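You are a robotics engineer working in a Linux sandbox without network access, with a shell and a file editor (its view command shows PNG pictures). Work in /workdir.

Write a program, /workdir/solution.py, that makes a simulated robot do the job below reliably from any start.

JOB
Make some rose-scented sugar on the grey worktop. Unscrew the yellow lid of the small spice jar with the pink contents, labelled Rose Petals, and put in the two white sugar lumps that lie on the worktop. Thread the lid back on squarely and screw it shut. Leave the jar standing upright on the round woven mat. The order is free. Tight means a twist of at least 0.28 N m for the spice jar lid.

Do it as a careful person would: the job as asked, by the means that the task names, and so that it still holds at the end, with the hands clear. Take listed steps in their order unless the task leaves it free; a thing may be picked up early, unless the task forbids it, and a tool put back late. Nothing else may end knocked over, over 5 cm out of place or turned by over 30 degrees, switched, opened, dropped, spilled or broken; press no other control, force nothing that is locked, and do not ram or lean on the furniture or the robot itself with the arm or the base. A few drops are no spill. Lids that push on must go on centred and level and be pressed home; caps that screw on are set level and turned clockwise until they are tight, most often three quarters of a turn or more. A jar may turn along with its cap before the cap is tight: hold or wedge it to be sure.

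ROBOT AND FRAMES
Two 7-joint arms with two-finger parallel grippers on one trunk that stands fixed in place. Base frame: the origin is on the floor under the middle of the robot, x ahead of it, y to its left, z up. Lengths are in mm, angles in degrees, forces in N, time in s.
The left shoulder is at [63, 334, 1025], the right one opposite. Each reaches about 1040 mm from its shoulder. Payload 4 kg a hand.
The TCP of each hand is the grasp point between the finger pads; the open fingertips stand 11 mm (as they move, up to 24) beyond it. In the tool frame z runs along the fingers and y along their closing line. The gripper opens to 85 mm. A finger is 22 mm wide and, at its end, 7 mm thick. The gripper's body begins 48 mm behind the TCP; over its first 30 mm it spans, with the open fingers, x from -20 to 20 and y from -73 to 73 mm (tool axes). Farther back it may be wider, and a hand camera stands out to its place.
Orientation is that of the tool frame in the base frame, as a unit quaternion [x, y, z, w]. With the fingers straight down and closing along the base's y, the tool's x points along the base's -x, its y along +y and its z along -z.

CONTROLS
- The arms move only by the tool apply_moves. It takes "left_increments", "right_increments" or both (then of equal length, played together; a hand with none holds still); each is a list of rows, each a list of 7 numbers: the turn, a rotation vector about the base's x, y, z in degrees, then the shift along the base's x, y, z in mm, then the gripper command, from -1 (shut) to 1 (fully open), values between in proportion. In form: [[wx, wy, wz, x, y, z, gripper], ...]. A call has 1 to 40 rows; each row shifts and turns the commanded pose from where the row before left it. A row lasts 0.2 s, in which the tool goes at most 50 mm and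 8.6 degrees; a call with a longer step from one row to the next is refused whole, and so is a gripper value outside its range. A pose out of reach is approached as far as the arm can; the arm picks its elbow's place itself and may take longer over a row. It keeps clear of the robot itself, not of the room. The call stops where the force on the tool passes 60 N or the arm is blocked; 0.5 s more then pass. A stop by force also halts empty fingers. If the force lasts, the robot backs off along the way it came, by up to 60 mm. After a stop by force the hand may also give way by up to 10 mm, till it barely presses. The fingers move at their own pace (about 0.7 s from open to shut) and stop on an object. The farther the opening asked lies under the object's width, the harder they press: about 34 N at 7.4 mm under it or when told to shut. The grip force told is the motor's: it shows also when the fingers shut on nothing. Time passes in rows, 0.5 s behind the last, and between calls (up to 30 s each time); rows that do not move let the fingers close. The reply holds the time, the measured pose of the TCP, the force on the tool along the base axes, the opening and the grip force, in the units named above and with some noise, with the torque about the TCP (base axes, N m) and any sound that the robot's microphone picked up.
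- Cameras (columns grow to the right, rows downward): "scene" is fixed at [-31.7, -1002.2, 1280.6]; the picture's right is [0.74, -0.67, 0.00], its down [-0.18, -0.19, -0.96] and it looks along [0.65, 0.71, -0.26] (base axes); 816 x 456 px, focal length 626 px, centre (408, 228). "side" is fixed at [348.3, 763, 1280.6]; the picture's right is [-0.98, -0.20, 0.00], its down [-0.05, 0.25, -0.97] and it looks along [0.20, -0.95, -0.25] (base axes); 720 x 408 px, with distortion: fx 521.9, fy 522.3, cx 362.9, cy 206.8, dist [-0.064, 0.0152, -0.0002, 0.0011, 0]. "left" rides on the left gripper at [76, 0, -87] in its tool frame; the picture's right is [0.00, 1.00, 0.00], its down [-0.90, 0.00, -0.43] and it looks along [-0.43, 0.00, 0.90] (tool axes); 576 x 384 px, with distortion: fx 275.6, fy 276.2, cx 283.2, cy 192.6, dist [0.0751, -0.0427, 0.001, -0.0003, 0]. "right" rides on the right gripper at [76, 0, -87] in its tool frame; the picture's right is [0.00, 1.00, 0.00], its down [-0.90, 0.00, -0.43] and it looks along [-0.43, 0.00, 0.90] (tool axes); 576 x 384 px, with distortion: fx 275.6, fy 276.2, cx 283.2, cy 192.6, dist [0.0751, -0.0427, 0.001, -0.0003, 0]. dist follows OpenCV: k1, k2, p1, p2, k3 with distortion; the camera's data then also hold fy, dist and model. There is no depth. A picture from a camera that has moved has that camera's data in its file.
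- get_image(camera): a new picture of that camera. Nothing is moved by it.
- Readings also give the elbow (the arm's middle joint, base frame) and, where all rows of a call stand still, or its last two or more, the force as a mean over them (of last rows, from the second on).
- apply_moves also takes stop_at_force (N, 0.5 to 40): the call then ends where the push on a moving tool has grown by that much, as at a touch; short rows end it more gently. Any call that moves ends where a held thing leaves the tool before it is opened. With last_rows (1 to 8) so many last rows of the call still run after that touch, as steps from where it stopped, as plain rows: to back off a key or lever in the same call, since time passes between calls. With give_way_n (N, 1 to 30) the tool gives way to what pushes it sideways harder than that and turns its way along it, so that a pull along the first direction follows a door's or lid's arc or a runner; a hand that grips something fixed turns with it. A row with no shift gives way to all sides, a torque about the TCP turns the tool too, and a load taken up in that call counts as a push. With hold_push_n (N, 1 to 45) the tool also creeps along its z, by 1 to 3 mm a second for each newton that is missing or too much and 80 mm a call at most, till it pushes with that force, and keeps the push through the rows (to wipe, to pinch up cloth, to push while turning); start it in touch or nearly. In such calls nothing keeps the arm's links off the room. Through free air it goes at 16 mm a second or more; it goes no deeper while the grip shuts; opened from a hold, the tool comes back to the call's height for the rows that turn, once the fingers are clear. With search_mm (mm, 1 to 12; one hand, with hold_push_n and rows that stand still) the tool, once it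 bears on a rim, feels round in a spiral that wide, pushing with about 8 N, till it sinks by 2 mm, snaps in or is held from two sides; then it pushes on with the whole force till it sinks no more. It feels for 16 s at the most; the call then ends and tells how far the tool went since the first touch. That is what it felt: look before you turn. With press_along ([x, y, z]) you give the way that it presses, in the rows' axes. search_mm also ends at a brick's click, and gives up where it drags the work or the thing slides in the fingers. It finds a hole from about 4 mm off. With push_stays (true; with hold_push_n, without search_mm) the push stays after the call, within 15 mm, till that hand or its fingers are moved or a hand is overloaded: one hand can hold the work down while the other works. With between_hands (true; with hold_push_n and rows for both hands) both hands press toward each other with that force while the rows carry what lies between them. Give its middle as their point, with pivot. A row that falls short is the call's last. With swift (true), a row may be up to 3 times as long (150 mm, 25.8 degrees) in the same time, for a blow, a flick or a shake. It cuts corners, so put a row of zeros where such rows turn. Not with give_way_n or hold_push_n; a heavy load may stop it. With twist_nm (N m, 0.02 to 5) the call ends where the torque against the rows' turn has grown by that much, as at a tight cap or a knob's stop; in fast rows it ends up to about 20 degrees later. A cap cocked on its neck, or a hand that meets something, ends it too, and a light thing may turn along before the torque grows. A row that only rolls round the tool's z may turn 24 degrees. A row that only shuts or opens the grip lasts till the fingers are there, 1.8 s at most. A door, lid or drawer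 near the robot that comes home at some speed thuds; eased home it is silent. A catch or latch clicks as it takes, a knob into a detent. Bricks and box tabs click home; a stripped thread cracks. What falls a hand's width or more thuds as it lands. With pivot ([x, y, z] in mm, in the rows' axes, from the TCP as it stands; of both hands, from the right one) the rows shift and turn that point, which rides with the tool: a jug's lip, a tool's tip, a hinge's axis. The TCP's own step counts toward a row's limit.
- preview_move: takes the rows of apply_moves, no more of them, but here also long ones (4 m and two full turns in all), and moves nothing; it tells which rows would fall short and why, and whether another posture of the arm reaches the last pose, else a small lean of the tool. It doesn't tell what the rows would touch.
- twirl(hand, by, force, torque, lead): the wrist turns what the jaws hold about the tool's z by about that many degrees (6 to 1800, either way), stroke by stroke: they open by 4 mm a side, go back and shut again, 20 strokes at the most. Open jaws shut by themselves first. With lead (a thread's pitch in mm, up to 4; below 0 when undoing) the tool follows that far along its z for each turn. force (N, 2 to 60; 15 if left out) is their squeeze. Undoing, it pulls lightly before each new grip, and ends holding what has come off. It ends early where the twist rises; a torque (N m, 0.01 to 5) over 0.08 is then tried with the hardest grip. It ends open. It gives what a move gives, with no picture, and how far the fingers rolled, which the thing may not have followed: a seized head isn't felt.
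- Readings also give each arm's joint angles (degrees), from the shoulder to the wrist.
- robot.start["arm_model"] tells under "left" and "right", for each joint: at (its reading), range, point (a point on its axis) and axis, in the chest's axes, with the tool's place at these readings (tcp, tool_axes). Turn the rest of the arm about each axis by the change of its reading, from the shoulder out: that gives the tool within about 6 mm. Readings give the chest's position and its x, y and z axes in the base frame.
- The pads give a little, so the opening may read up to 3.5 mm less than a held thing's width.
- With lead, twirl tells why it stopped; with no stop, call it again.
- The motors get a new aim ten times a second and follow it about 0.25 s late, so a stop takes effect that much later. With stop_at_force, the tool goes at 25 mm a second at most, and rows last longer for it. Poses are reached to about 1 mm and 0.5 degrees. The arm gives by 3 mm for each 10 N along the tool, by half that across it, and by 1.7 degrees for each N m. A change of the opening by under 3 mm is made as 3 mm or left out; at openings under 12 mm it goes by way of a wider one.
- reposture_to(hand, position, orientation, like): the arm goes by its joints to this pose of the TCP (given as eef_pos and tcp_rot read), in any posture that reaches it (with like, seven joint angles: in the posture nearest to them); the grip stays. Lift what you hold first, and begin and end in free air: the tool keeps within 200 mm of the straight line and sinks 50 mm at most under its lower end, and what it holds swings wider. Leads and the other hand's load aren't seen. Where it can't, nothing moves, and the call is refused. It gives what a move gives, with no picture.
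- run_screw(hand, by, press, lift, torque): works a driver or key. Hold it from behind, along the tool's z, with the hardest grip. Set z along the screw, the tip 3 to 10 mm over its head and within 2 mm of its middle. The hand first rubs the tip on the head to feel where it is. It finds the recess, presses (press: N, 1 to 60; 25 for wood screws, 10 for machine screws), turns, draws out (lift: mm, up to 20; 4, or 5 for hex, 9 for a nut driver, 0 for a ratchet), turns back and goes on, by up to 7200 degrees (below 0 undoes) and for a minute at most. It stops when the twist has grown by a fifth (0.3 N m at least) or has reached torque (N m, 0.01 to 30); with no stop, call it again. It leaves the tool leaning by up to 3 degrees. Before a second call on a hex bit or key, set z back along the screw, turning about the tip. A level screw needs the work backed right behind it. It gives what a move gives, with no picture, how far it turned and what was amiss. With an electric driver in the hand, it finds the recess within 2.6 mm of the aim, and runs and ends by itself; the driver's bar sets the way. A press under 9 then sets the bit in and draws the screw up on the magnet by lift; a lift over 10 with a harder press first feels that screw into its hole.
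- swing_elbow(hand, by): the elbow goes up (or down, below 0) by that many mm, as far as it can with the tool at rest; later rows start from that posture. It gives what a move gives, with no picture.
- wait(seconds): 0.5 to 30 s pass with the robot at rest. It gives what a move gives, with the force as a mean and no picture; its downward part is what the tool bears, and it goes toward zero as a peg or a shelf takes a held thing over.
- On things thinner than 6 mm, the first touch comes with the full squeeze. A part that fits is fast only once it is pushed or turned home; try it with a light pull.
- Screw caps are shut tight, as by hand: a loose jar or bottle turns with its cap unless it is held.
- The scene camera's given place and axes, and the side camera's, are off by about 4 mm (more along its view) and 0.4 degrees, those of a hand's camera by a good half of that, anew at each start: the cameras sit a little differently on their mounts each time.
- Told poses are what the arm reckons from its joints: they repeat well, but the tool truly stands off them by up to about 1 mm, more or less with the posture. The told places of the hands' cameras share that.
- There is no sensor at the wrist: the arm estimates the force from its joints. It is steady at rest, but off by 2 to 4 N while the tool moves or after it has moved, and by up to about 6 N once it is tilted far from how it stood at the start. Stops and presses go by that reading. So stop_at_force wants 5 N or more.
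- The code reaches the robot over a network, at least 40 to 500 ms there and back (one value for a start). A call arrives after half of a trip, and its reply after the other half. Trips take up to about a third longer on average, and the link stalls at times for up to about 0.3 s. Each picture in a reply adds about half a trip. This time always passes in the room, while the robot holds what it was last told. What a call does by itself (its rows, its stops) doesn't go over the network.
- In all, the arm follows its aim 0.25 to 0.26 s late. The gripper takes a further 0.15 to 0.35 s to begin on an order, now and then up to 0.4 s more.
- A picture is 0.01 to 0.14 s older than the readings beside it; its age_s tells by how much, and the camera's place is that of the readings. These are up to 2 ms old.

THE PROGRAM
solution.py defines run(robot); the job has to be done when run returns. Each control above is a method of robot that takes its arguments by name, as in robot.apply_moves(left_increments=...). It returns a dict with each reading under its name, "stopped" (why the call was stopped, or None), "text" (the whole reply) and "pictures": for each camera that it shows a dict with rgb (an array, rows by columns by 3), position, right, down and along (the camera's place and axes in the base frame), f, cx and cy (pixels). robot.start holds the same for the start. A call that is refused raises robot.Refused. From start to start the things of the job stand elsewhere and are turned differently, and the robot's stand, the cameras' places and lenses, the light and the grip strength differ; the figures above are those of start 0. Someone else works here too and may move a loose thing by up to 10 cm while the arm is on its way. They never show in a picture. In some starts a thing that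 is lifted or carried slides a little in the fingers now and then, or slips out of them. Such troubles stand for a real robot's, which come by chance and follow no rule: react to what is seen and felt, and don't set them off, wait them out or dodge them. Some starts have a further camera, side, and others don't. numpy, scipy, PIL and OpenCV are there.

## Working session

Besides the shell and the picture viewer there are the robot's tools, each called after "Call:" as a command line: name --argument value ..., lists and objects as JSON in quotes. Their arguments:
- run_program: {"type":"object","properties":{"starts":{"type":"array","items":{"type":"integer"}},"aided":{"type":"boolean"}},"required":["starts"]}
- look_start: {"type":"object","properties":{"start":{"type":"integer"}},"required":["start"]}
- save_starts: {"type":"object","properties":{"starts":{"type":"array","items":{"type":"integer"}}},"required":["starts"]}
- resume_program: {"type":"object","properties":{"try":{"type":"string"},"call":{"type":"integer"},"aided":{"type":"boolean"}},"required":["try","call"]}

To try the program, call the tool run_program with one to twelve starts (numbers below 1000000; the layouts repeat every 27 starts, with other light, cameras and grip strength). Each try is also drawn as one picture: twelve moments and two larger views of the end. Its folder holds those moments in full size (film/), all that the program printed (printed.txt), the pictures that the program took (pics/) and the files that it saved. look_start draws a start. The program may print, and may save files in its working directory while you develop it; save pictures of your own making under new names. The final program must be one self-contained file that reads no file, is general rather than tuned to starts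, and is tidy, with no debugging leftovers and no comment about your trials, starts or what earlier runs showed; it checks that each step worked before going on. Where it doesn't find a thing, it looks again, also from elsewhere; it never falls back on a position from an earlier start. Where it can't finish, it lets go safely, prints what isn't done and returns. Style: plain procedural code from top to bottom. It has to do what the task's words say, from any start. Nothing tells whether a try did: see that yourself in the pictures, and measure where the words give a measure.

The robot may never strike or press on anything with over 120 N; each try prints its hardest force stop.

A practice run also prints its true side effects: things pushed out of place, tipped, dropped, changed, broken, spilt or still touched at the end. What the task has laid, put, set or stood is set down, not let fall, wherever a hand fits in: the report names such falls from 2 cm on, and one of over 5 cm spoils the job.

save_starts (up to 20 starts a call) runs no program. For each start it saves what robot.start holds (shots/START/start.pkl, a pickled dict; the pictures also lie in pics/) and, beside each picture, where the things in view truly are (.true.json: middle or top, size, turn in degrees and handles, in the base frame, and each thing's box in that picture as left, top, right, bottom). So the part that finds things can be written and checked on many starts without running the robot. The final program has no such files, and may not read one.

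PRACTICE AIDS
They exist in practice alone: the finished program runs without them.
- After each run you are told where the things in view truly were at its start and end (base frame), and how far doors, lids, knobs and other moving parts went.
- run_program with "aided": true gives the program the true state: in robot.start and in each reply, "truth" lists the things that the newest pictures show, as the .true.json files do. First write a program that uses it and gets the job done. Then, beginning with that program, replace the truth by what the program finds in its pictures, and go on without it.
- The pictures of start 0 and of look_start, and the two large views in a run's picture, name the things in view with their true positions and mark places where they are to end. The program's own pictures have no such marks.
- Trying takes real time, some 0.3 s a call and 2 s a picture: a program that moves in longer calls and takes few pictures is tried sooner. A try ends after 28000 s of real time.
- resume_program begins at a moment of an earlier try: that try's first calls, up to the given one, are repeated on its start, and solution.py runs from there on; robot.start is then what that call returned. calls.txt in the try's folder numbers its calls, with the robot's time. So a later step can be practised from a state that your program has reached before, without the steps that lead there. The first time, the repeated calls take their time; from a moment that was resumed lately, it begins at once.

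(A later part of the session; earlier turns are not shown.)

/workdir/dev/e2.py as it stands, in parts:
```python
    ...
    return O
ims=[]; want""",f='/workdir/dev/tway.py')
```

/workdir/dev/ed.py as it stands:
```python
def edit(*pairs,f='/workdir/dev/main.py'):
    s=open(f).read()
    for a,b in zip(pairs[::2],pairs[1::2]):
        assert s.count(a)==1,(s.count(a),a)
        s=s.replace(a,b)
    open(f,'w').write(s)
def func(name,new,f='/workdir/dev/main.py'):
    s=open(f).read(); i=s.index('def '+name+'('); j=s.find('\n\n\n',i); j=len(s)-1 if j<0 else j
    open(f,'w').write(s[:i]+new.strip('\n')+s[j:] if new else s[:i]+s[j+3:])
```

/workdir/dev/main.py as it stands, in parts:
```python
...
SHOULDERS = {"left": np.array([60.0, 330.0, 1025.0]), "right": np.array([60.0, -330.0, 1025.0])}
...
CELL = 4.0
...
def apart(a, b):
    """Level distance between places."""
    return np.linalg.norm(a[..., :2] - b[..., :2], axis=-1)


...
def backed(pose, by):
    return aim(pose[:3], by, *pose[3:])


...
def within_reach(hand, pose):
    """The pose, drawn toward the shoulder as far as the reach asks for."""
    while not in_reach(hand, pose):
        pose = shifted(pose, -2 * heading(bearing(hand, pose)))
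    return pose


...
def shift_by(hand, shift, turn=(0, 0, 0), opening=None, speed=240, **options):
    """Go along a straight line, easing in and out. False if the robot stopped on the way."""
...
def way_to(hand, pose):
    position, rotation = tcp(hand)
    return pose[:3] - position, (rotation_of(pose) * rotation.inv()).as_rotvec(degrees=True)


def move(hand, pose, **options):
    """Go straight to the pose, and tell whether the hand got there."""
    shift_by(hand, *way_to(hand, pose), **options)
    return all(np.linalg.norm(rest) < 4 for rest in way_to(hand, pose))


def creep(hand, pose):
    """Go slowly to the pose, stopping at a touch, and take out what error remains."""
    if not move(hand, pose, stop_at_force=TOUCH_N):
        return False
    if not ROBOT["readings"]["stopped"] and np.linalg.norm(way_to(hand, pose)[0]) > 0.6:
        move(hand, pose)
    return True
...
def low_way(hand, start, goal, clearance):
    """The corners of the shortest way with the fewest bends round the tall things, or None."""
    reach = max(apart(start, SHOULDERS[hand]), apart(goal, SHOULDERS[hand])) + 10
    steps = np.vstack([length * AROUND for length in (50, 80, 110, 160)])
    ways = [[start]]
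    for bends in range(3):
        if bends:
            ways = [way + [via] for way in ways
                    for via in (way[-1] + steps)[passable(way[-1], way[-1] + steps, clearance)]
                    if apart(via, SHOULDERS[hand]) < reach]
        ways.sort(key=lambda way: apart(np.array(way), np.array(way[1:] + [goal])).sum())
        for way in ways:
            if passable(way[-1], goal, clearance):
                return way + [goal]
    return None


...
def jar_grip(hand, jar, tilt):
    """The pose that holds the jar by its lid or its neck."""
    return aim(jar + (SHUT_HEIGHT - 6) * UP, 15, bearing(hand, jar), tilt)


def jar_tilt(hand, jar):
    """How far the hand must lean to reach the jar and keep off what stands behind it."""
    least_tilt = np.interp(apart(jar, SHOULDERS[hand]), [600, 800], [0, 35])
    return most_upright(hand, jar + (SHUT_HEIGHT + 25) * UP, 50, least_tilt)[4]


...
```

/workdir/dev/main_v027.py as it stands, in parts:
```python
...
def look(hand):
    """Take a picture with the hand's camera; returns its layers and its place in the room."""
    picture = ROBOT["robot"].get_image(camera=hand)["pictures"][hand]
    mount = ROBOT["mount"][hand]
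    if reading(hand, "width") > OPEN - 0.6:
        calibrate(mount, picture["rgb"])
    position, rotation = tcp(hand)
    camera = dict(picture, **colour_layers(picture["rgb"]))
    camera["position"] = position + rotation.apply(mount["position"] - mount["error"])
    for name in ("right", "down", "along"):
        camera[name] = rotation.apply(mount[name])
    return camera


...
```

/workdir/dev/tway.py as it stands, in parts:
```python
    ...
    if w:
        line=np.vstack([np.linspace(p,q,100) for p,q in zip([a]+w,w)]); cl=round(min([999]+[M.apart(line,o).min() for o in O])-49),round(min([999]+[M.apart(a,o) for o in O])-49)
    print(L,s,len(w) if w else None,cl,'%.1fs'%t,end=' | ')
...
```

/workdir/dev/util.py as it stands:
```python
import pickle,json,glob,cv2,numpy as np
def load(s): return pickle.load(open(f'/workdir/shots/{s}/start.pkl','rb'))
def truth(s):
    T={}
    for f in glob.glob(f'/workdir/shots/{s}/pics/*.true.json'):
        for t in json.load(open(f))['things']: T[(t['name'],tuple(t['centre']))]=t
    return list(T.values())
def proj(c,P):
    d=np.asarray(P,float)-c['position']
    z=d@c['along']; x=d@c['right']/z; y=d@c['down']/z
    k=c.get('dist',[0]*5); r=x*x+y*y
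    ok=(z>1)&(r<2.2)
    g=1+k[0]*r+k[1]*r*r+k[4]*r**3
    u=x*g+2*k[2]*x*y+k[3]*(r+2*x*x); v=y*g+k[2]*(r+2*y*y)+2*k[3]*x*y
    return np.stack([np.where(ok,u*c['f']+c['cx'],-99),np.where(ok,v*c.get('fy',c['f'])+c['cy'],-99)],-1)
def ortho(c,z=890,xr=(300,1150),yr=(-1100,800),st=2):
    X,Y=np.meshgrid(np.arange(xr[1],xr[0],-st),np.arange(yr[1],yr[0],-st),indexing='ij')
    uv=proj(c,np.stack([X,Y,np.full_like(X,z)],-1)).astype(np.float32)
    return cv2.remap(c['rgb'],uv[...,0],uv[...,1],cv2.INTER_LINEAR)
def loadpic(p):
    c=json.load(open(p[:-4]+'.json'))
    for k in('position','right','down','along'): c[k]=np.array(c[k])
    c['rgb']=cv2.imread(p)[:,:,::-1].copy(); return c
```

Call:
run_program --starts '[597622,745564,351697,732614,345604,642343,343867,516587,538113,162576,631520,561666]' --aided false

```text
start 597622: the program ran to its end; ended at 54 s after 25 calls; force stops 0; side effects: none; picture: runs/027_start597622/film.png
truly, at the start (base frame, mm): spice jar middle [973.0, -412.0, 935.0], turned 178.0 degrees; woven table mat middle [625.0, -230.0, 894.0], turned -90.0 degrees; sugar lump middle [431.0, -220.0, 897.0], turned 164.0 degrees; sugar lump middle [615.0, 106.0, 897.0], turned 175.0 degrees; dishwasher program dial middle [408.0, 40.0, 772.0], turned to 0.0 degrees (shut 0.0, open 240.0); dishwasher power button middle [417.0, 100.0, 766.0], slid to -0.0 (shut 0.0, open 2.0)
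truly, at the end (base frame, mm): spice jar middle [964.0, -412.0, 935.0], turned 178.0 degrees; woven table mat middle [625.0, -230.0, 894.0], turned -90.0 degrees; sugar lump middle [431.0, -220.0, 897.0], turned 164.0 degrees; sugar lump middle [615.0, 106.0, 897.0], turned 175.0 degrees; spice jar lid middle [815.0, -480.0, 976.0], turned -69.0 degrees; spice jar middle [815.0, -480.0, 935.0], turned -69.0 degrees; spice jar lid middle [825.0, -630.0, 976.0], turned -81.0 degrees; spice jar middle [825.0, -630.0, 935.0], turned -81.0 degrees; cutlery drawer middle [628.0, -493.0, 708.0], slid to 0.0 (shut 0.0, open 368.0); coffee grinder speed dial middle [839.0, -790.0, 986.0], turned to 0.0 degrees (shut 0.0, open 120.0)
truly, parts that move: dishwasher program dial turns from 0 (shut) to 240 (open) degrees: 0 at the start, 0 to 0 on the way, 0 at the end; dishwasher power button slides from 0 (shut) to 2 (open) mm: -0 at the start, -0 to -0 on the way, -0 at the end; extractor switch turns from -8 (shut) to 8 (open) degrees: -8 at the start, -8 to -8 on the way, -8 at the end; dishwasher start button slides from 0 (shut) to 2 (open) mm: -0 at the start, -0 to -0 on the way, -0 at the end; coffee grinder speed dial turns from 0 (shut) to 120 (open) degrees: 0 at the start, 0 to 0 on the way, 0 at the end; cutlery drawer slides from 0 (shut) to 368 (open) mm: 0 at the start, 0 to 0 on the way, 0 at the end
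Stopped: the arm cannot carry the jar any farther.
Not done: open the jar; put both lumps in; screw the lid tight; leave the jar on the mat.

start 745564: the program ran to its end; ended at 324 s after 152 calls; force stops 0; side effects: none; picture: runs/027_start745564/film.png
truly, at the start (base frame, mm): spice jar middle [1003.0, -291.0, 935.0], turned -164.0 degrees; woven table mat middle [529.0, -149.0, 894.0], turned -1.0 degrees; sugar lump middle [613.0, -401.0, 897.0], turned -120.0 degrees; sugar lump middle [537.0, 31.0, 897.0], turned 124.0 degrees; dishwasher program dial middle [408.0, 90.0, 772.0], turned to 0.0 degrees (shut 0.0, open 240.0); dishwasher power button middle [417.0, 150.0, 766.0], slid to -0.0 (shut 0.0, open 2.0)
truly, at the end (base frame, mm): spice jar middle [530.0, -147.0, 943.0], turned -150.0 degrees; woven table mat middle [530.0, -150.0, 894.0], turned -1.0 degrees; sugar lump middle [530.0, -146.0, 909.0], turned -73.0 degrees; sugar lump middle [530.0, -146.0, 924.0], turned 99.0 degrees; hanging mug middle [887.0, 509.0, 1317.0], turned -90.0 degrees; spice jar lid middle [530.0, -147.0, 984.0], turned 122.0 degrees; spice jar lid middle [890.0, -441.0, 976.0], turned -81.0 degrees; spice jar middle [890.0, -441.0, 935.0], turned -81.0 degrees; spice jar lid middle [880.0, -291.0, 976.0], turned -69.0 degrees; cutlery drawer middle [628.0, -443.0, 708.0], slid to 0.0 (shut 0.0, open 368.0)
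truly, parts that move: dishwasher program dial turns from 0 (shut) to 240 (open) degrees: 0 at the start, 0 to 0 on the way, 0 at the end; dishwasher power button slides from 0 (shut) to 2 (open) mm: -0 at the start, -0 to -0 on the way, -0 at the end; extractor switch turns from -8 (shut) to 8 (open) degrees: -8 at the start, -8 to -8 on the way, -8 at the end; dishwasher start button slides from 0 (shut) to 2 (open) mm: -0 at the start, -0 to -0 on the way, -0 at the end; cutlery drawer slides from 0 (shut) to 368 (open) mm: 0 at the start, 0 to 0 on the way, 0 at the end; coffee grinder speed dial turns from 0 (shut) to 120 (open) degrees: 0 at the start, 0 to 0 on the way, 0 at the end
The job is done.

start 351697: the program ran to its end; ended at 334 s after 151 calls; force stops 0; side effects: none; picture: runs/027_start351697/film.png
truly, at the start (base frame, mm): spice jar middle [956.0, -413.0, 935.0], turned -5.0 degrees; woven table mat middle [690.0, -221.0, 894.0], turned -90.0 degrees; sugar lump middle [531.0, -437.0, 897.0], turned -92.0 degrees; sugar lump middle [750.0, -7.0, 897.0], turned 67.0 degrees
truly, at the end (base frame, mm): spice jar middle [657.0, -231.0, 943.0], turned 2.0 degrees; woven table mat middle [691.0, -223.0, 894.0], turned -90.0 degrees; sugar lump middle [656.0, -231.0, 909.0], turned -93.0 degrees; sugar lump middle [658.0, -231.0, 924.0], turned 3.0 degrees; spice jar lid middle [657.0, -231.0, 984.0], turned -88.0 degrees; spice jar lid middle [880.0, -471.0, 976.0], turned -69.0 degrees; spice jar middle [880.0, -471.0, 935.0], turned -69.0 degrees; spice jar lid middle [890.0, -621.0, 976.0], turned -81.0 degrees; coffee grinder speed dial middle [839.0, -740.0, 986.0], turned to 0.0 degrees (shut 0.0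, open 120.0); spice jar middle [890.0, -621.0, 935.0], turned -81.0 degrees; cutlery drawer middle [628.0, -443.0, 708.0], slid to 0.0 (shut 0.0, open 368.0)
truly, parts that move: extractor switch turns from -8 (shut) to 8 (open) degrees: -8 at the start, -8 to -8 on the way, -8 at the end; dishwasher program dial turns from 0 (shut) to 240 (open) degrees: 0 at the start, 0 to 0 on the way, 0 at the end; dishwasher start button slides from 0 (shut) to 2 (open) mm: -0 at the start, -0 to -0 on the way, -0 at the end; coffee grinder speed dial turns from 0 (shut) to 120 (open) degrees: 0 at the start, 0 to 0 on the way, 0 at the end; cutlery drawer slides from 0 (shut) to 368 (open) mm: 0 at the start, 0 to 0 on the way, 0 at the end; air fryer temperature dial turns from 0 (shut) to 270 (open) degrees: 0 at the start, 0 to 0 on the way, 0 at the end; serving tool drawer slides from 0 (shut) to 368 (open) mm: 0 at the start, 0 to 0 on the way, 0 at the end
The job is done.

start 732614: the program ran to its end; ended at 429 s after 183 calls; force stops 0; side effects: none; picture: runs/027_start732614/film.png
truly, at the start (base frame, mm): spice jar middle [958.0, -261.0, 935.0], turned 116.0 degrees; woven table mat middle [644.0, 117.0, 894.0], turned 151.0 degrees; sugar lump middle [759.0, -142.0, 897.0], turned 153.0 degrees; sugar lump middle [455.0, -130.0, 897.0], turned 102.0 degrees; dishwasher program dial middle [408.0, 90.0, 772.0], turned to 0.0 degrees (shut 0.0, open 240.0); dishwasher power button middle [417.0, 150.0, 766.0], slid to -0.0 (shut 0.0, open 2.0)
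truly, at the end (base frame, mm): spice jar middle [606.0, 129.0, 943.0], turned 146.0 degrees; woven table mat middle [646.0, 119.0, 894.0], turned 151.0 degrees; sugar lump middle [605.0, 130.0, 909.0], turned 135.0 degrees; sugar lump middle [599.0, 132.0, 924.0], turned 154.0 degrees; hanging mug middle [887.0, 509.0, 1317.0], turned -90.0 degrees; spice jar lid middle [890.0, -449.0, 976.0], turned -81.0 degrees; hanging mug middle [887.0, 649.0, 1317.0], turned -90.0 degrees; spice jar lid middle [606.0, 129.0, 984.0], turned 63.0 degrees; spice jar middle [890.0, -449.0, 935.0], turned -81.0 degrees; spice jar lid middle [880.0, -299.0, 976.0], turned -69.0 degrees
truly, parts that move: dishwasher program dial turns from 0 (shut) to 240 (open) degrees: 0 at the start, 0 to 0 on the way, 0 at the end; dishwasher power button slides from 0 (shut) to 2 (open) mm: -0 at the start, -0 to -0 on the way, -0 at the end; extractor switch turns from -8 (shut) to 8 (open) degrees: -8 at the start, -8 to -8 on the way, -8 at the end
The job is done.

start 345604: the program ran to its end; ended at 309 s after 151 calls; force stops 0; side effects: none; picture: runs/027_start345604/film.png
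truly, at the start (base frame, mm): spice jar middle [973.0, -412.0, 935.0], turned 178.0 degrees; woven table mat middle [625.0, -230.0, 894.0], turned -90.0 degrees; sugar lump middle [431.0, -220.0, 897.0], turned 164.0 degrees; sugar lump middle [615.0, 106.0, 897.0], turned 175.0 degrees; dishwasher program dial middle [408.0, 40.0, 772.0], turned to 0.0 degrees (shut 0.0, open 240.0); dishwasher power button middle [417.0, 100.0, 766.0], slid to -0.0 (shut 0.0, open 2.0); dishwasher start button middle [417.0, -240.0, 766.0], slid to -0.0 (shut 0.0, open 2.0)
truly, at the end (base frame, mm): spice jar middle [622.0, -228.0, 943.0], turned -167.0 degrees; woven table mat middle [626.0, -231.0, 894.0], turned -90.0 degrees; sugar lump middle [622.0, -229.0, 924.0], turned -168.0 degrees; sugar lump middle [622.0, -228.0, 909.0], turned -178.0 degrees; spice jar lid middle [815.0, -480.0, 976.0], turned -69.0 degrees; spice jar lid middle [622.0, -228.0, 984.0], turned 102.0 degrees; spice jar middle [815.0, -480.0, 935.0], turned -69.0 degrees; spice jar lid middle [825.0, -630.0, 976.0], turned -81.0 degrees; spice jar middle [825.0, -630.0, 935.0], turned -81.0 degrees; hanging mug middle [887.0, 459.0, 1317.0], turned -90.0 degrees; hanging mug middle [887.0, 599.0, 1317.0], turned -90.0 degrees; cutlery drawer middle [628.0, -493.0, 708.0], slid to 0.0 (shut 0.0, open 368.0); coffee grinder speed dial middle [839.0, -790.0, 986.0], turned to 0.0 degrees (shut 0.0, open 120.0)
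truly, parts that move: dishwasher program dial turns from 0 (shut) to 240 (open) degrees: 0 at the start, 0 to 0 on the way, 0 at the end; dishwasher power button slides from 0 (shut) to 2 (open) mm: -0 at the start, -0 to -0 on the way, -0 at the end; dishwasher start button slides from 0 (shut) to 2 (open) mm: -0 at the start, -0 to -0 on the way, -0 at the end; extractor switch turns from -8 (shut) to 8 (open) degrees: -8 at the start, -8 to -8 on the way, -8 at the end; coffee grinder speed dial turns from 0 (shut) to 120 (open) degrees: 0 at the start, 0 to 0 on the way, 0 at the end; cutlery drawer slides from 0 (shut) to 368 (open) mm: 0 at the start, 0 to 0 on the way, 0 at the end
The job is done.

start 642343: the program ran to its end; ended at 56 s after 26 calls; force stops 0; side effects: none; picture: runs/027_start642343/film.png
truly, at the start (base frame, mm): spice jar middle [1003.0, -291.0, 935.0], turned -164.0 degrees; woven table mat middle [529.0, -149.0, 894.0], turned -1.0 degrees; sugar lump middle [613.0, -401.0, 897.0], turned -120.0 degrees; sugar lump middle [537.0, 31.0, 897.0], turned 124.0 degrees; dishwasher program dial middle [408.0, 90.0, 772.0], turned to 0.0 degrees (shut 0.0, open 240.0); dishwasher power button middle [417.0, 150.0, 766.0], slid to -0.0 (shut 0.0, open 2.0)
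truly, at the end (base frame, mm): spice jar middle [993.0, -293.0, 935.0], turned -165.0 degrees; woven table mat middle [529.0, -149.0, 894.0], turned -1.0 degrees; sugar lump middle [613.0, -401.0, 897.0], turned -120.0 degrees; sugar lump middle [537.0, 31.0, 897.0], turned 124.0 degrees; spice jar lid middle [890.0, -441.0, 976.0], turned -81.0 degrees; coffee grinder speed dial middle [839.0, -740.0, 986.0], turned to 0.0 degrees (shut 0.0, open 120.0); spice jar middle [890.0, -441.0, 935.0], turned -81.0 degrees; spice jar lid middle [880.0, -291.0, 976.0], turned -69.0 degrees; cutlery drawer middle [628.0, -443.0, 708.0], slid to 0.0 (shut 0.0, open 368.0); coffee grinder middle [910.0, -740.0, 1045.0], turned -90.0 degrees
truly, parts that move: dishwasher program dial turns from 0 (shut) to 240 (open) degrees: 0 at the start, 0 to 0 on the way, 0 at the end; dishwasher power button slides from 0 (shut) to 2 (open) mm: -0 at the start, -0 to -0 on the way, -0 at the end; extractor switch turns from -8 (shut) to 8 (open) degrees: -8 at the start, -8 to -8 on the way, -8 at the end; dishwasher start button slides from 0 (shut) to 2 (open) mm: -0 at the start, -0 to -0 on the way, -0 at the end; coffee grinder speed dial turns from 0 (shut) to 120 (open) degrees: 0 at the start, 0 to 0 on the way, 0 at the end; cutlery drawer slides from 0 (shut) to 368 (open) mm: 0 at the start, 0 to 0 on the way, 0 at the end
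Stopped: the arm cannot carry the jar any farther.
Not done: open the jar; put both lumps in; screw the lid tight; leave the jar on the mat.

start 343867: the program ran to its end; ended at 317 s after 153 calls; force stops 0; side effects: none; picture: runs/027_start343867/film.png
truly, at the start (base frame, mm): spice jar middle [956.0, -413.0, 935.0], turned -5.0 degrees; woven table mat middle [690.0, -221.0, 894.0], turned -90.0 degrees; sugar lump middle [531.0, -437.0, 897.0], turned -92.0 degrees; sugar lump middle [750.0, -7.0, 897.0], turned 67.0 degrees; dishwasher program dial middle [408.0, 90.0, 772.0], turned to 0.0 degrees (shut 0.0, open 240.0); dishwasher start button middle [417.0, -190.0, 766.0], slid to -0.0 (shut 0.0, open 2.0); dishwasher power button middle [417.0, 150.0, 766.0], slid to -0.0 (shut 0.0, open 2.0)
truly, at the end (base frame, mm): spice jar middle [657.0, -230.0, 943.0], turned 3.0 degrees; woven table mat middle [692.0, -222.0, 894.0], turned -90.0 degrees; sugar lump middle [655.0, -230.0, 909.0], turned -89.0 degrees; sugar lump middle [654.0, -223.0, 924.0], turned 1.0 degrees; spice jar lid middle [657.0, -230.0, 984.0], turned -83.0 degrees; spice jar lid middle [880.0, -471.0, 976.0], turned -69.0 degrees; hanging mug middle [887.0, 509.0, 1317.0], turned -90.0 degrees; spice jar middle [880.0, -471.0, 935.0], turned -69.0 degrees; spice jar lid middle [890.0, -621.0, 976.0], turned -81.0 degrees; coffee grinder speed dial middle [839.0, -740.0, 986.0], turned to 0.0 degrees (shut 0.0, open 120.0); spice jar middle [890.0, -621.0, 935.0], turned -81.0 degrees; cutlery drawer middle [628.0, -443.0, 708.0], slid to 0.0 (shut 0.0, open 368.0); coffee grinder middle [910.0, -740.0, 1045.0], turned -90.0 degrees
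truly, parts that move: dishwasher program dial turns from 0 (shut) to 240 (open) degrees: 0 at the start, 0 to 0 on the way, 0 at the end; dishwasher start button slides from 0 (shut) to 2 (open) mm: -0 at the start, -0 to -0 on the way, -0 at the end; dishwasher power button slides from 0 (shut) to 2 (open) mm: -0 at the start, -0 to -0 on the way, -0 at the end; extractor switch turns from -8 (shut) to 8 (open) degrees: -8 at the start, -8 to -8 on the way, -8 at the end; coffee grinder speed dial turns from 0 (shut) to 120 (open) degrees: 0 at the start, 0 to 0 on the way, 0 at the end; cutlery drawer slides from 0 (shut) to 368 (open) mm: 0 at the start, 0 to 0 on the way, 0 at the end
The job is done.

start 516587: the program ran to its end; ended at 370 s after 152 calls; force stops 0; side effects: none; picture: runs/027_start516587/film.png
truly, at the start (base frame, mm): spice jar middle [958.0, -261.0, 935.0], turned 116.0 degrees; woven table mat middle [644.0, 117.0, 894.0], turned 151.0 degrees; sugar lump middle [759.0, -142.0, 897.0], turned 153.0 degrees; sugar lump middle [455.0, -130.0, 897.0], turned 102.0 degrees; dishwasher program dial middle [408.0, 90.0, 772.0], turned to 0.0 degrees (shut 0.0, open 240.0); dishwasher power button middle [417.0, 150.0, 766.0], slid to -0.0 (shut 0.0, open 2.0); dishwasher start button middle [417.0, -190.0, 766.0], slid to -0.0 (shut 0.0, open 2.0)
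truly, at the end (base frame, mm): spice jar middle [610.0, 129.0, 943.0], turned 145.0 degrees; woven table mat middle [644.0, 119.0, 894.0], turned 151.0 degrees; sugar lump middle [608.0, 129.0, 909.0], turned -148.0 degrees; sugar lump middle [604.0, 131.0, 924.0], turned 144.0 degrees; spice jar lid middle [890.0, -449.0, 976.0], turned -81.0 degrees; coffee grinder speed dial middle [839.0, -740.0, 986.0], turned to 0.0 degrees (shut 0.0, open 120.0); spice jar lid middle [610.0, 129.0, 984.0], turned 55.0 degrees; spice jar middle [890.0, -449.0, 935.0], turned -81.0 degrees; spice jar lid middle [880.0, -299.0, 976.0], turned -69.0 degrees; spice jar middle [880.0, -299.0, 935.0], turned -69.0 degrees; coffee grinder middle [910.0, -740.0, 1045.0], turned -90.0 degrees
truly, parts that move: dishwasher program dial turns from 0 (shut) to 240 (open) degrees: 0 at the start, 0 to 0 on the way, 0 at the end; dishwasher power button slides from 0 (shut) to 2 (open) mm: -0 at the start, -0 to -0 on the way, -0 at the end; dishwasher start button slides from 0 (shut) to 2 (open) mm: -0 at the start, -0 to -0 on the way, -0 at the end; extractor switch turns from -8 (shut) to 8 (open) degrees: -8 at the start, -8 to -8 on the way, -8 at the end; coffee grinder speed dial turns from 0 (shut) to 120 (open) degrees: 0 at the start, 0 to 0 on the way, 0 at the end
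The job is done.

start 538113: the program ran to its end; ended at 354 s after 150 calls; force stops 0; side effects: none; picture: runs/027_start538113/film.png
truly, at the start (base frame, mm): spice jar middle [913.0, -533.0, 935.0], turned -36.0 degrees; woven table mat middle [601.0, 32.0, 894.0], turned 20.0 degrees; sugar lump middle [682.0, -345.0, 897.0], turned -143.0 degrees; sugar lump middle [711.0, 224.0, 897.0], turned -12.0 degrees; dishwasher program dial middle [408.0, 90.0, 772.0], turned to 0.0 degrees (shut 0.0, open 240.0); dishwasher power button middle [417.0, 150.0, 766.0], slid to -0.0 (shut 0.0, open 2.0)
truly, at the end (base frame, mm): spice jar middle [571.0, 51.0, 943.0], turned 21.0 degrees; woven table mat middle [602.0, 34.0, 894.0], turned 20.0 degrees; sugar lump middle [570.0, 50.0, 909.0], turned -140.0 degrees; sugar lump middle [573.0, 43.0, 924.0], turned -27.0 degrees; hanging mug middle [887.0, 509.0, 1317.0], turned -90.0 degrees; spice jar lid middle [890.0, -383.0, 976.0], turned -81.0 degrees; coffee grinder speed dial middle [839.0, -740.0, 986.0], turned to 0.0 degrees (shut 0.0, open 120.0); hanging mug middle [887.0, 649.0, 1317.0], turned -90.0 degrees; spice jar middle [890.0, -383.0, 935.0], turned -81.0 degrees; cutlery drawer middle [628.0, -443.0, 708.0], slid to 0.0 (shut 0.0, open 368.0); coffee grinder middle [910.0, -740.0, 1045.0], turned -90.0 degrees
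truly, parts that move: dishwasher program dial turns from 0 (shut) to 240 (open) degrees: 0 at the start, 0 to 0 on the way, 0 at the end; dishwasher power button slides from 0 (shut) to 2 (open) mm: -0 at the start, -0 to -0 on the way, -0 at the end; extractor switch turns from -8 (shut) to 8 (open) degrees: -8 at the start, -8 to -8 on the way, -8 at the end; dishwasher start button slides from 0 (shut) to 2 (open) mm: -0 at the start, -0 to -0 on the way, -0 at the end; coffee grinder speed dial turns from 0 (shut) to 120 (open) degrees: 0 at the start, 0 to 0 on the way, 0 at the end; cutlery drawer slides from 0 (shut) to 368 (open) mm: 0 at the start, 0 to 0 on the way, 0 at the end
The job is done.

start 162576: the program ran to its end; ended at 54 s after 26 calls; force stops 0; side effects: none; picture: runs/027_start162576/film.png
truly, at the start (base frame, mm): spice jar middle [941.0, -538.0, 935.0], turned 162.0 degrees; woven table mat middle [627.0, 29.0, 894.0], turned 13.0 degrees; sugar lump middle [575.0, -134.0, 897.0], turned -118.0 degrees; sugar lump middle [620.0, 225.0, 897.0], turned 176.0 degrees; dishwasher program dial middle [408.0, 90.0, 772.0], turned to 0.0 degrees (shut 0.0, open 240.0); dishwasher power button middle [417.0, 150.0, 766.0], slid to -0.0 (shut 0.0, open 2.0); dishwasher start button middle [417.0, -190.0, 766.0], slid to -0.0 (shut 0.0, open 2.0)
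truly, at the end (base frame, mm): spice jar middle [932.0, -535.0, 935.0], turned 163.0 degrees; woven table mat middle [627.0, 29.0, 894.0], turned 13.0 degrees; sugar lump middle [575.0, -134.0, 897.0], turned -118.0 degrees; sugar lump middle [620.0, 225.0, 897.0], turned 176.0 degrees; hanging mug middle [887.0, 509.0, 1317.0], turned -90.0 degrees; spice jar lid middle [890.0, -395.0, 976.0], turned -81.0 degrees; coffee grinder speed dial middle [839.0, -740.0, 986.0], turned to 0.0 degrees (shut 0.0, open 120.0); spice jar middle [890.0, -395.0, 935.0], turned -81.0 degrees; spice jar lid middle [932.0, -535.0, 976.0], turned 163.0 degrees; cutlery drawer middle [628.0, -443.0, 708.0], slid to 0.0 (shut 0.0, open 368.0); coffee grinder middle [910.0, -740.0, 1045.0], turned -90.0 degrees
truly, parts that move: dishwasher program dial turns from 0 (shut) to 240 (open) degrees: 0 at the start, 0 to 0 on the way, 0 at the end; dishwasher power button slides from 0 (shut) to 2 (open) mm: -0 at the start, -0 to -0 on the way, -0 at the end; dishwasher start button slides from 0 (shut) to 2 (open) mm: -0 at the start, -0 to -0 on the way, -0 at the end; extractor switch turns from -8 (shut) to 8 (open) degrees: -8 at the start, -8 to -8 on the way, -8 at the end; coffee grinder speed dial turns from 0 (shut) to 120 (open) degrees: 0 at the start, 0 to 0 on the way, 0 at the end; cutlery drawer slides from 0 (shut) to 368 (open) mm: 0 at the start, 0 to 0 on the way, 0 at the end
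Stopped: the arm cannot carry the jar any farther.
Not done: open the jar; put both lumps in; screw the lid tight; leave the jar on the mat.

start 631520: the program ran to its end; ended at 354 s after 152 calls; force stops 0; side effects: none; picture: runs/027_start631520/film.png
truly, at the start (base frame, mm): spice jar middle [771.0, -734.0, 935.0], turned 0.0 degrees; woven table mat middle [531.0, -108.0, 894.0], turned 121.0 degrees; sugar lump middle [570.0, -408.0, 897.0], turned 165.0 degrees; sugar lump middle [485.0, 136.0, 897.0], turned 13.0 degrees; dishwasher program dial middle [408.0, 90.0, 772.0], turned to 0.0 degrees (shut 0.0, open 240.0); dishwasher power button middle [417.0, 150.0, 766.0], slid to -0.0 (shut 0.0, open 2.0); dishwasher start button middle [417.0, -190.0, 766.0], slid to -0.0 (shut 0.0, open 2.0)
truly, at the end (base frame, mm): spice jar middle [535.0, -106.0, 943.0], turned 54.0 degrees; woven table mat middle [532.0, -110.0, 894.0], turned 121.0 degrees; sugar lump middle [535.0, -102.0, 924.0], turned -146.0 degrees; sugar lump middle [535.0, -105.0, 909.0], turned 27.0 degrees; spice jar lid middle [798.0, -430.0, 976.0], turned -69.0 degrees; spice jar lid middle [808.0, -580.0, 976.0], turned -81.0 degrees; spice jar middle [798.0, -430.0, 935.0], turned -69.0 degrees; spice jar middle [808.0, -580.0, 935.0], turned -81.0 degrees; hanging mug middle [887.0, 509.0, 1317.0], turned -90.0 degrees; coffee grinder speed dial middle [839.0, -740.0, 986.0], turned to 0.0 degrees (shut 0.0, open 120.0); hanging mug middle [887.0, 649.0, 1317.0], turned -90.0 degrees; spice jar lid middle [535.0, -106.0, 984.0], turned -37.0 degrees; cutlery drawer middle [628.0, -443.0, 708.0], slid to 0.0 (shut 0.0, open 368.0)
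truly, parts that move: dishwasher program dial turns from 0 (shut) to 240 (open) degrees: 0 at the start, 0 to 0 on the way, 0 at the end; dishwasher power button slides from 0 (shut) to 2 (open) mm: -0 at the start, -0 to -0 on the way, -0 at the end; dishwasher start button slides from 0 (shut) to 2 (open) mm: -0 at the start, -0 to -0 on the way, -0 at the end; extractor switch turns from -8 (shut) to 8 (open) degrees: -8 at the start, -8 to -8 on the way, -8 at the end; coffee grinder speed dial turns from 0 (shut) to 120 (open) degrees: 0 at the start, 0 to 0 on the way, 0 at the end; air fryer temperature dial turns from 0 (shut) to 270 (open) degrees: 0 at the start, 0 to 0 on the way, 0 at the end; air fryer basket slides from 0 (shut) to 195 (open) mm: 0 at the start, 0 to 0 on the way, 0 at the end; air fryer timer dial turns from 0 (shut) to 270 (open) degrees: 0 at the start, 0 to 0 on the way, 0 at the end
The job is done.

start 561666: the program ran to its end; ended at 329 s after 158 calls; force stops 0; side effects: none; picture: runs/027_start561666/film.png
truly, at the start (base frame, mm): spice jar middle [798.0, -350.0, 935.0], turned 130.0 degrees; woven table mat middle [674.0, 113.0, 894.0], turned 174.0 degrees; sugar lump middle [573.0, -383.0, 897.0], turned 110.0 degrees; sugar lump middle [494.0, 6.0, 897.0], turned -20.0 degrees; dishwasher program dial middle [408.0, 90.0, 772.0], turned to 0.0 degrees (shut 0.0, open 240.0); dishwasher power button middle [417.0, 150.0, 766.0], slid to -0.0 (shut 0.0, open 2.0)
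truly, at the end (base frame, mm): spice jar middle [640.0, 121.0, 943.0], turned 173.0 degrees; woven table mat middle [675.0, 114.0, 894.0], turned 174.0 degrees; sugar lump middle [640.0, 120.0, 909.0], turned 129.0 degrees; sugar lump middle [639.0, 121.0, 924.0], turned 71.0 degrees; spice jar lid middle [890.0, -501.0, 976.0], turned -81.0 degrees; spice jar lid middle [880.0, -351.0, 976.0], turned -69.0 degrees; spice jar middle [890.0, -501.0, 935.0], turned -81.0 degrees; coffee grinder speed dial middle [839.0, -740.0, 986.0], turned to 0.0 degrees (shut 0.0, open 120.0); spice jar lid middle [640.0, 121.0, 984.0], turned 79.0 degrees; spice jar middle [880.0, -351.0, 935.0], turned -69.0 degrees; coffee grinder middle [910.0, -740.0, 1045.0], turned -90.0 degrees
truly, parts that move: dishwasher program dial turns from 0 (shut) to 240 (open) degrees: 0 at the start, 0 to 0 on the way, 0 at the end; dishwasher power button slides from 0 (shut) to 2 (open) mm: -0 at the start, -0 to -0 on the way, -0 at the end; extractor switch turns from -8 (shut) to 8 (open) degrees: -8 at the start, -8 to -8 on the way, -8 at the end; coffee grinder speed dial turns from 0 (shut) to 120 (open) degrees: 0 at the start, 0 to 0 on the way, 0 at the end
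The job is done.
```

```bash
cd /workdir
for s in 597622 642343 162576; do sed -n '13,26p' runs/027_start$s/calls.txt | sed 's/apply_moves/m/; s/get_image/img/; s/ s / /' | tr '\n' ';'; echo; done
cat > solution.py <<'EOF'
def run(robot):
    s = robot.start
    print([l for l in s["text"].splitlines() if not l.startswith(("left", "chest axes", "right joints allow", "right_wrist"))])
    up = robot.preview_move(right_increments=[[0, 0, 0, 0, 0, 5, -1]] * 6)
    print([l for l in up["text"].splitlines() if not l.startswith(("left", "right_", "chest", "time"))])
EOF
```

```text
13 32.6 img;14 33.1 img;15 35.1 m;16 35.3 img;17 38.5 m;18 40.7 m;19 42.1 m;20 43.2 m;21 44.4 m;22 47.0 m;23 48.9 m;24 50.7 m;25 53.8 m;
13 33.1 img;14 33.6 img;15 35.6 m;16 35.9 img;17 39.0 m;18 40.2 m;19 42.4 m;20 43.6 m;21 44.8 m;22 45.9 m;23 48.7 m;24 50.3 m;25 52.1 m;26 55.6 m;
13 31.9 img;14 32.3 img;15 34.1 m;16 34.2 img;17 37.2 m;18 38.3 m;19 40.5 m;20 42.4 m;21 44.3 m;22 45.3 m;23 47.8 m;24 49.5 m;25 51.2 m;26 54.0 m;
```

Call:
resume_program --try "027_start162576" --call 20

```text
start 162576: the program ran to its end; ended at 43 s after 1 calls; force stops 0; side effects: spice/cap is still touched; picture: runs/028_start162576/film.png
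truly, at the start (base frame, mm): spice jar middle [941.0, -538.0, 935.0], turned 162.0 degrees; woven table mat middle [627.0, 29.0, 894.0], turned 13.0 degrees; sugar lump middle [575.0, -134.0, 897.0], turned -118.0 degrees; sugar lump middle [620.0, 225.0, 897.0], turned 176.0 degrees; dishwasher program dial middle [408.0, 90.0, 772.0], turned to 0.0 degrees (shut 0.0, open 240.0); dishwasher power button middle [417.0, 150.0, 766.0], slid to -0.0 (shut 0.0, open 2.0); dishwasher start button middle [417.0, -190.0, 766.0], slid to -0.0 (shut 0.0, open 2.0)
truly, at the end (base frame, mm): spice jar middle [932.0, -536.0, 956.0], turned 163.0 degrees; woven table mat middle [627.0, 29.0, 894.0], turned 13.0 degrees; sugar lump middle [575.0, -134.0, 897.0], turned -118.0 degrees; sugar lump middle [620.0, 225.0, 897.0], turned 176.0 degrees; spice jar lid middle [932.0, -536.0, 997.0], turned 163.0 degrees; spice jar lid middle [890.0, -395.0, 976.0], turned -81.0 degrees; spice jar middle [890.0, -395.0, 935.0], turned -81.0 degrees; coffee grinder middle [910.0, -740.0, 1045.0], turned -90.0 degrees; coffee grinder speed dial middle [839.0, -740.0, 986.0], turned to 0.0 degrees (shut 0.0, open 120.0); extractor switch middle [1019.0, -385.0, 1235.0], turned to -8.0 degrees (shut -8.0, open 8.0); spice jar lid middle [880.0, -245.0, 976.0], turned -69.0 degrees; spice jar middle [880.0, -245.0, 935.0], turned -69.0 degrees; hanging mug middle [887.0, 509.0, 1317.0], turned -90.0 degrees; heart-shaped trivet middle [1000.0, -190.0, 1209.0], turned -90.0 degrees; cutlery drawer middle [628.0, -443.0, 708.0], slid to 0.0 (shut 0.0, open 368.0)
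truly, parts that move: dishwasher program dial turns from 0 (shut) to 240 (open) degrees: 0 at the start, 0 to 0 on the way, 0 at the end; dishwasher power button slides from 0 (shut) to 2 (open) mm: -0 at the start, -0 to -0 on the way, -0 at the end; dishwasher start button slides from 0 (shut) to 2 (open) mm: -0 at the start, -0 to -0 on the way, -0 at the end; extractor switch turns from -8 (shut) to 8 (open) degrees: -8 at the start, -8 to -8 on the way, -8 at the end; coffee grinder speed dial turns from 0 (shut) to 120 (open) degrees: 0 at the start, 0 to 0 on the way, 0 at the end; cutlery drawer slides from 0 (shut) to 368 (open) mm: 0 at the start, 0 to 0 on the way, 0 at the end
['time: 42.4', 'right_eef_pos: [921.8, -533.1, 1009.5]', 'right_tcp_rot: [0.931, -0.107, 0.347, 0.041]', 'right_force: [0.0, -0.2, -0.4]', 'right_width: 41.4', 'right_gripper_force: 33.7', 'right_joint angles: [-12.4, 61.1, 4.5, 26.0, -4.7, 52.0, 1.5]', 'right_elbow: [419.2, -414.9, 1228.2]', 'chest position: [0.0, -0.1, 1024.9]']
['every row is in reach']
```

Call:
resume_program --try "027_start162576" --call 22

```text
start 162576: the program ran to its end; ended at 46 s after 1 calls; force stops 0; side effects: spice/cap is still touched; picture: runs/029_start162576/film.png
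truly, at the start (base frame, mm): spice jar middle [941.0, -538.0, 935.0], turned 162.0 degrees; woven table mat middle [627.0, 29.0, 894.0], turned 13.0 degrees; sugar lump middle [575.0, -134.0, 897.0], turned -118.0 degrees; sugar lump middle [620.0, 225.0, 897.0], turned 176.0 degrees; dishwasher program dial middle [408.0, 90.0, 772.0], turned to 0.0 degrees (shut 0.0, open 240.0); dishwasher power button middle [417.0, 150.0, 766.0], slid to -0.0 (shut 0.0, open 2.0); dishwasher start button middle [417.0, -190.0, 766.0], slid to -0.0 (shut 0.0, open 2.0)
truly, at the end (base frame, mm): spice jar middle [931.0, -535.0, 965.0], turned 163.0 degrees; woven table mat middle [627.0, 29.0, 894.0], turned 13.0 degrees; sugar lump middle [575.0, -134.0, 897.0], turned -118.0 degrees; sugar lump middle [620.0, 225.0, 897.0], turned 176.0 degrees; spice jar lid middle [931.0, -536.0, 1006.0], turned 163.0 degrees; spice jar lid middle [890.0, -395.0, 976.0], turned -81.0 degrees; spice jar middle [890.0, -395.0, 935.0], turned -81.0 degrees; coffee grinder middle [910.0, -740.0, 1045.0], turned -90.0 degrees; coffee grinder speed dial middle [839.0, -740.0, 986.0], turned to 0.0 degrees (shut 0.0, open 120.0); extractor switch middle [1019.0, -385.0, 1235.0], turned to -8.0 degrees (shut -8.0, open 8.0); spice jar lid middle [880.0, -245.0, 976.0], turned -69.0 degrees; spice jar middle [880.0, -245.0, 935.0], turned -69.0 degrees; hanging mug middle [887.0, 509.0, 1317.0], turned -90.0 degrees; heart-shaped trivet middle [1000.0, -190.0, 1209.0], turned -90.0 degrees; hanging mug middle [887.0, 649.0, 1317.0], turned -90.0 degrees; cutlery drawer middle [628.0, -443.0, 708.0], slid to 0.0 (shut 0.0, open 368.0)
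truly, parts that move: dishwasher program dial turns from 0 (shut) to 240 (open) degrees: 0 at the start, 0 to 0 on the way, 0 at the end; dishwasher power button slides from 0 (shut) to 2 (open) mm: -0 at the start, -0 to -0 on the way, -0 at the end; dishwasher start button slides from 0 (shut) to 2 (open) mm: -0 at the start, -0 to -0 on the way, -0 at the end; coffee grinder speed dial turns from 0 (shut) to 120 (open) degrees: 0 at the start, 0 to 0 on the way, 0 at the end; extractor switch turns from -8 (shut) to 8 (open) degrees: -8 at the start, -8 to -8 on the way, -8 at the end; cutlery drawer slides from 0 (shut) to 368 (open) mm: 0 at the start, 0 to 0 on the way, 0 at the end
['time: 45.3', 'right_eef_pos: [921.0, -532.9, 1018.7]', 'right_tcp_rot: [0.931, -0.109, 0.347, 0.038]', 'right_force: [-0.2, 0.0, -1.2]', 'right_width: 41.4', 'right_gripper_force: 33.7', 'right_joint angles: [-12.7, 61.1, 4.2, 24.4, -5.0, 53.7, 1.5]', 'right_elbow: [418.2, -415.9, 1228.2]', 'chest position: [-0.1, -0.1, 1024.9]']
['every row is in reach']
```

```bash
cd /workdir; cp solution.py dev/probe.py; cp dev/main_v023.py solution.py; echo restored
```

```text
restored
```

```bash
cd /workdir; python - <<'EOF'
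import glob,re
out=[]
for f in sorted(glob.glob('runs/0*_start*/trace.txt')):
    if f[5:8] not in('017','018','019','020','021'): continue
    t=open(f).read(); i=t.find('> carry_jar'); j=t.find('< carry_jar',i)
    if i<0: continue
    rows=re.findall(r'#\d+ apply \w +[\d.]+ \[ *([-\d.]+) +([-\d.]+) +([-\d.]+) *\].*?q \[([^\]]*)\]',t[i:j])
    z=[float(r[2]) for r in rows]
    if z[0]<1060 and int(rows[0][3].split()[3])<50: out.append((int(f.split('start')[1].split('/')[0])%27,'elbow',rows[0][3].split()[3],z[:2]))
for o in sorted(out): print(*o,end=' | ')
EOF
cat > solution.py <<'EOF'
def run(robot):
    print(robot.start["right_eef_pos"])
    for _ in range(4):
        print(robot.wait(seconds=0.5)["right_eef_pos"])
    for _ in range(2):
        print("still rows", robot.apply_moves(right_increments=[[0, 0, 0, 0, 0, 0, -1]] * 2)["right_eef_pos"])
EOF
```

```text
3 elbow 26 [1013.8, 1016.1] | 3 elbow 27 [1013.7, 1015.4] | 3 elbow 27 [1014.0, 1016.2] | 5 elbow 48 [1017.7, 1017.3] | 5 elbow 48 [1018.2, 1017.7] | 5 elbow 48 [1018.4, 1016.4] | 5 elbow 49 [1018.7, 1017.4] | 6 elbow 48 [1018.1, 1025.6] | 6 elbow 49 [1018.0, 1025.5] | 9 elbow 25 [1011.5, 1016.2] | 9 elbow 25 [1013.7, 1014.8] | 10 elbow 25 [1017.2, 1021.8] | 10 elbow 26 [1014.3, 1023.3] | 10 elbow 26 [1014.7, 1023.8] | 11 elbow 48 [1018.3] | 11 elbow 49 [1017.6, 1025.8] | 14 elbow 49 [1017.9, 1024.4] | 17 elbow 46 [1014.7, 1023.7] | 17 elbow 47 [1016.2, 1022.6] | 18 elbow 48 [1016.4, 1018.6] | 18 elbow 48 [1017.5, 1017.7] | 18 elbow 48 [1018.1, 1018.3] | 19 elbow 49 [1018.0, 1024.9] | 20 elbow 48 [1018.4, 1024.8] | 20 elbow 49 [1017.3, 1025.7] | 21 elbow 42 [1016.4, 1022.6] | 21 elbow 44 [1015.6, 1022.8] | 25 elbow 48 [1018.0, 1026.3] | 
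```

Call:
resume_program --try "027_start162576" --call 20

```text
start 162576: the program ran to its end; ended at 50 s after 6 calls; force stops 0; side effects: spice/cap is still touched; picture: runs/030_start162576/film.png
truly, at the start (base frame, mm): spice jar middle [941.0, -538.0, 935.0], turned 162.0 degrees; woven table mat middle [627.0, 29.0, 894.0], turned 13.0 degrees; sugar lump middle [575.0, -134.0, 897.0], turned -118.0 degrees; sugar lump middle [620.0, 225.0, 897.0], turned 176.0 degrees; dishwasher program dial middle [408.0, 90.0, 772.0], turned to 0.0 degrees (shut 0.0, open 240.0); dishwasher power button middle [417.0, 150.0, 766.0], slid to -0.0 (shut 0.0, open 2.0); dishwasher start button middle [417.0, -190.0, 766.0], slid to -0.0 (shut 0.0, open 2.0)
truly, at the end (base frame, mm): spice jar middle [932.0, -536.0, 960.0], turned 163.0 degrees; woven table mat middle [627.0, 29.0, 894.0], turned 13.0 degrees; sugar lump middle [575.0, -134.0, 897.0], turned -118.0 degrees; sugar lump middle [620.0, 225.0, 897.0], turned 176.0 degrees; spice jar lid middle [932.0, -536.0, 1001.0], turned 163.0 degrees; spice jar lid middle [890.0, -395.0, 976.0], turned -81.0 degrees; spice jar middle [890.0, -395.0, 935.0], turned -81.0 degrees; coffee grinder middle [910.0, -740.0, 1045.0], turned -90.0 degrees; coffee grinder speed dial middle [839.0, -740.0, 986.0], turned to 0.0 degrees (shut 0.0, open 120.0); extractor switch middle [1019.0, -385.0, 1235.0], turned to -8.0 degrees (shut -8.0, open 8.0); spice jar lid middle [880.0, -245.0, 976.0], turned -69.0 degrees; spice jar middle [880.0, -245.0, 935.0], turned -69.0 degrees; hanging mug middle [887.0, 509.0, 1317.0], turned -90.0 degrees; heart-shaped trivet middle [1000.0, -190.0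, 1209.0], turned -90.0 degrees; hanging mug middle [887.0, 649.0, 1317.0], turned -90.0 degrees; cutlery drawer middle [628.0, -443.0, 708.0], slid to 0.0 (shut 0.0, open 368.0)
truly, parts that move: dishwasher program dial turns from 0 (shut) to 240 (open) degrees: 0 at the start, 0 to 0 on the way, 0 at the end; dishwasher power button slides from 0 (shut) to 2 (open) mm: -0 at the start, -0 to -0 on the way, -0 at the end; dishwasher start button slides from 0 (shut) to 2 (open) mm: -0 at the start, -0 to -0 on the way, -0 at the end; coffee grinder speed dial turns from 0 (shut) to 120 (open) degrees: 0 at the start, 0 to 0 on the way, 0 at the end; extractor switch turns from -8 (shut) to 8 (open) degrees: -8 at the start, -8 to -8 on the way, -8 at the end; cutlery drawer slides from 0 (shut) to 368 (open) mm: 0 at the start, 0 to 0 on the way, 0 at the end
[921.8, -533.1, 1009.5]
[921.7, -533.1, 1010.4]
[921.7, -533.1, 1010.3]
[921.7, -533.2, 1010.3]
[921.7, -533.1, 1010.3]
still rows [921.6, -533.1, 1013.3]
still rows [921.7, -533.0, 1013.6]
```

```bash
cd /workdir; cp solution.py dev/probe.py; cp dev/main_v023.py solution.py; echo restored
```

```text
restored
```

```bash
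cd /workdir/dev; cat > e4.py <<'EOF'
from ed import *
func('move','''
def move(hand, pose, **options):
    """Go straight to the pose, and tell whether the hand got there.

    Near full stretch the arm trails its aim; rows that stand still let it catch up.
    """
    unhindered = shift_by(hand, *way_to(hand, pose), **options)
    for _ in range(2):
        if unhindered and np.linalg.norm(way_to(hand, pose)[0]) > 3:
            unhindered = shift_by(hand, np.zeros(3))
    return all(np.linalg.norm(rest) < 4 for rest in way_to(hand, pose))
''')
edit("apart(goal, SHOULDERS[hand])) + 10","apart(goal, SHOULDERS[hand])) + CELL")
edit("        line=np.vstack([np.linspace(p,q,100) for p,q in zip([a]+w,w)]);","        tl=max(M.jar_tilt(hand,a),M.jar_tilt(hand,b)); W=[M.backed(M.within_reach(hand,M.jar_grip(hand,p,tl)),-15)[:3] for p in [a+26*M.UP]+w]\n        line=np.vstack([np.linspace(p,q,100) for p,q in zip([a]+W,W)]);",f='/workdir/dev/tway.py')
EOF
grep -q unhindered main.py || python e4.py
python tway.py 3 4 9 12 13 17 22 23; echo; awk 'length>100' main.py; python -m py_compile main.py && cp main.py main_v031.py && cp main.py ../solution.py && echo "solution.py = v031"
python - <<'EOF'
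import random,glob
used={int(d.split('start')[1]) for d in glob.glob('/workdir/runs/*_start*')}
r=random.Random(31)
print([s for s in (r.randrange(1000,37000)*27+L for L in [4,13,9,22,23,4,13,9,3,10]) if s not in used])
EOF
```

```text
3 1083 2 (42, 103) 0.0s | 3 443883 2 (41, 102) 0.0s | 4 660559 3 (22, 123) 0.1s | 4 25897 3 (20, 120) 0.1s | 4 1084 3 (23, 122) 0.1s | 9 1089 2 (37, 103) 0.0s | 9 691803 2 (39, 103) 0.0s | 12 1092 1 (30, 30) 0.0s | 13 203026 3 (18, 73) 0.0s | 13 1093 3 (16, 73) 0.1s | 17 832697 1 (39, 107) 0.0s | 17 1097 1 (39, 109) 0.0s | 22 1102 3 (12, 46) 0.0s | 23 557708 3 (23, 37) 0.0s | 23 1103 3 (23, 36) 0.0s | 
solution.py = v031
[48712, 857911, 225891, 722110, 276260, 103549, 272416, 225972, 974028, 437167]
```

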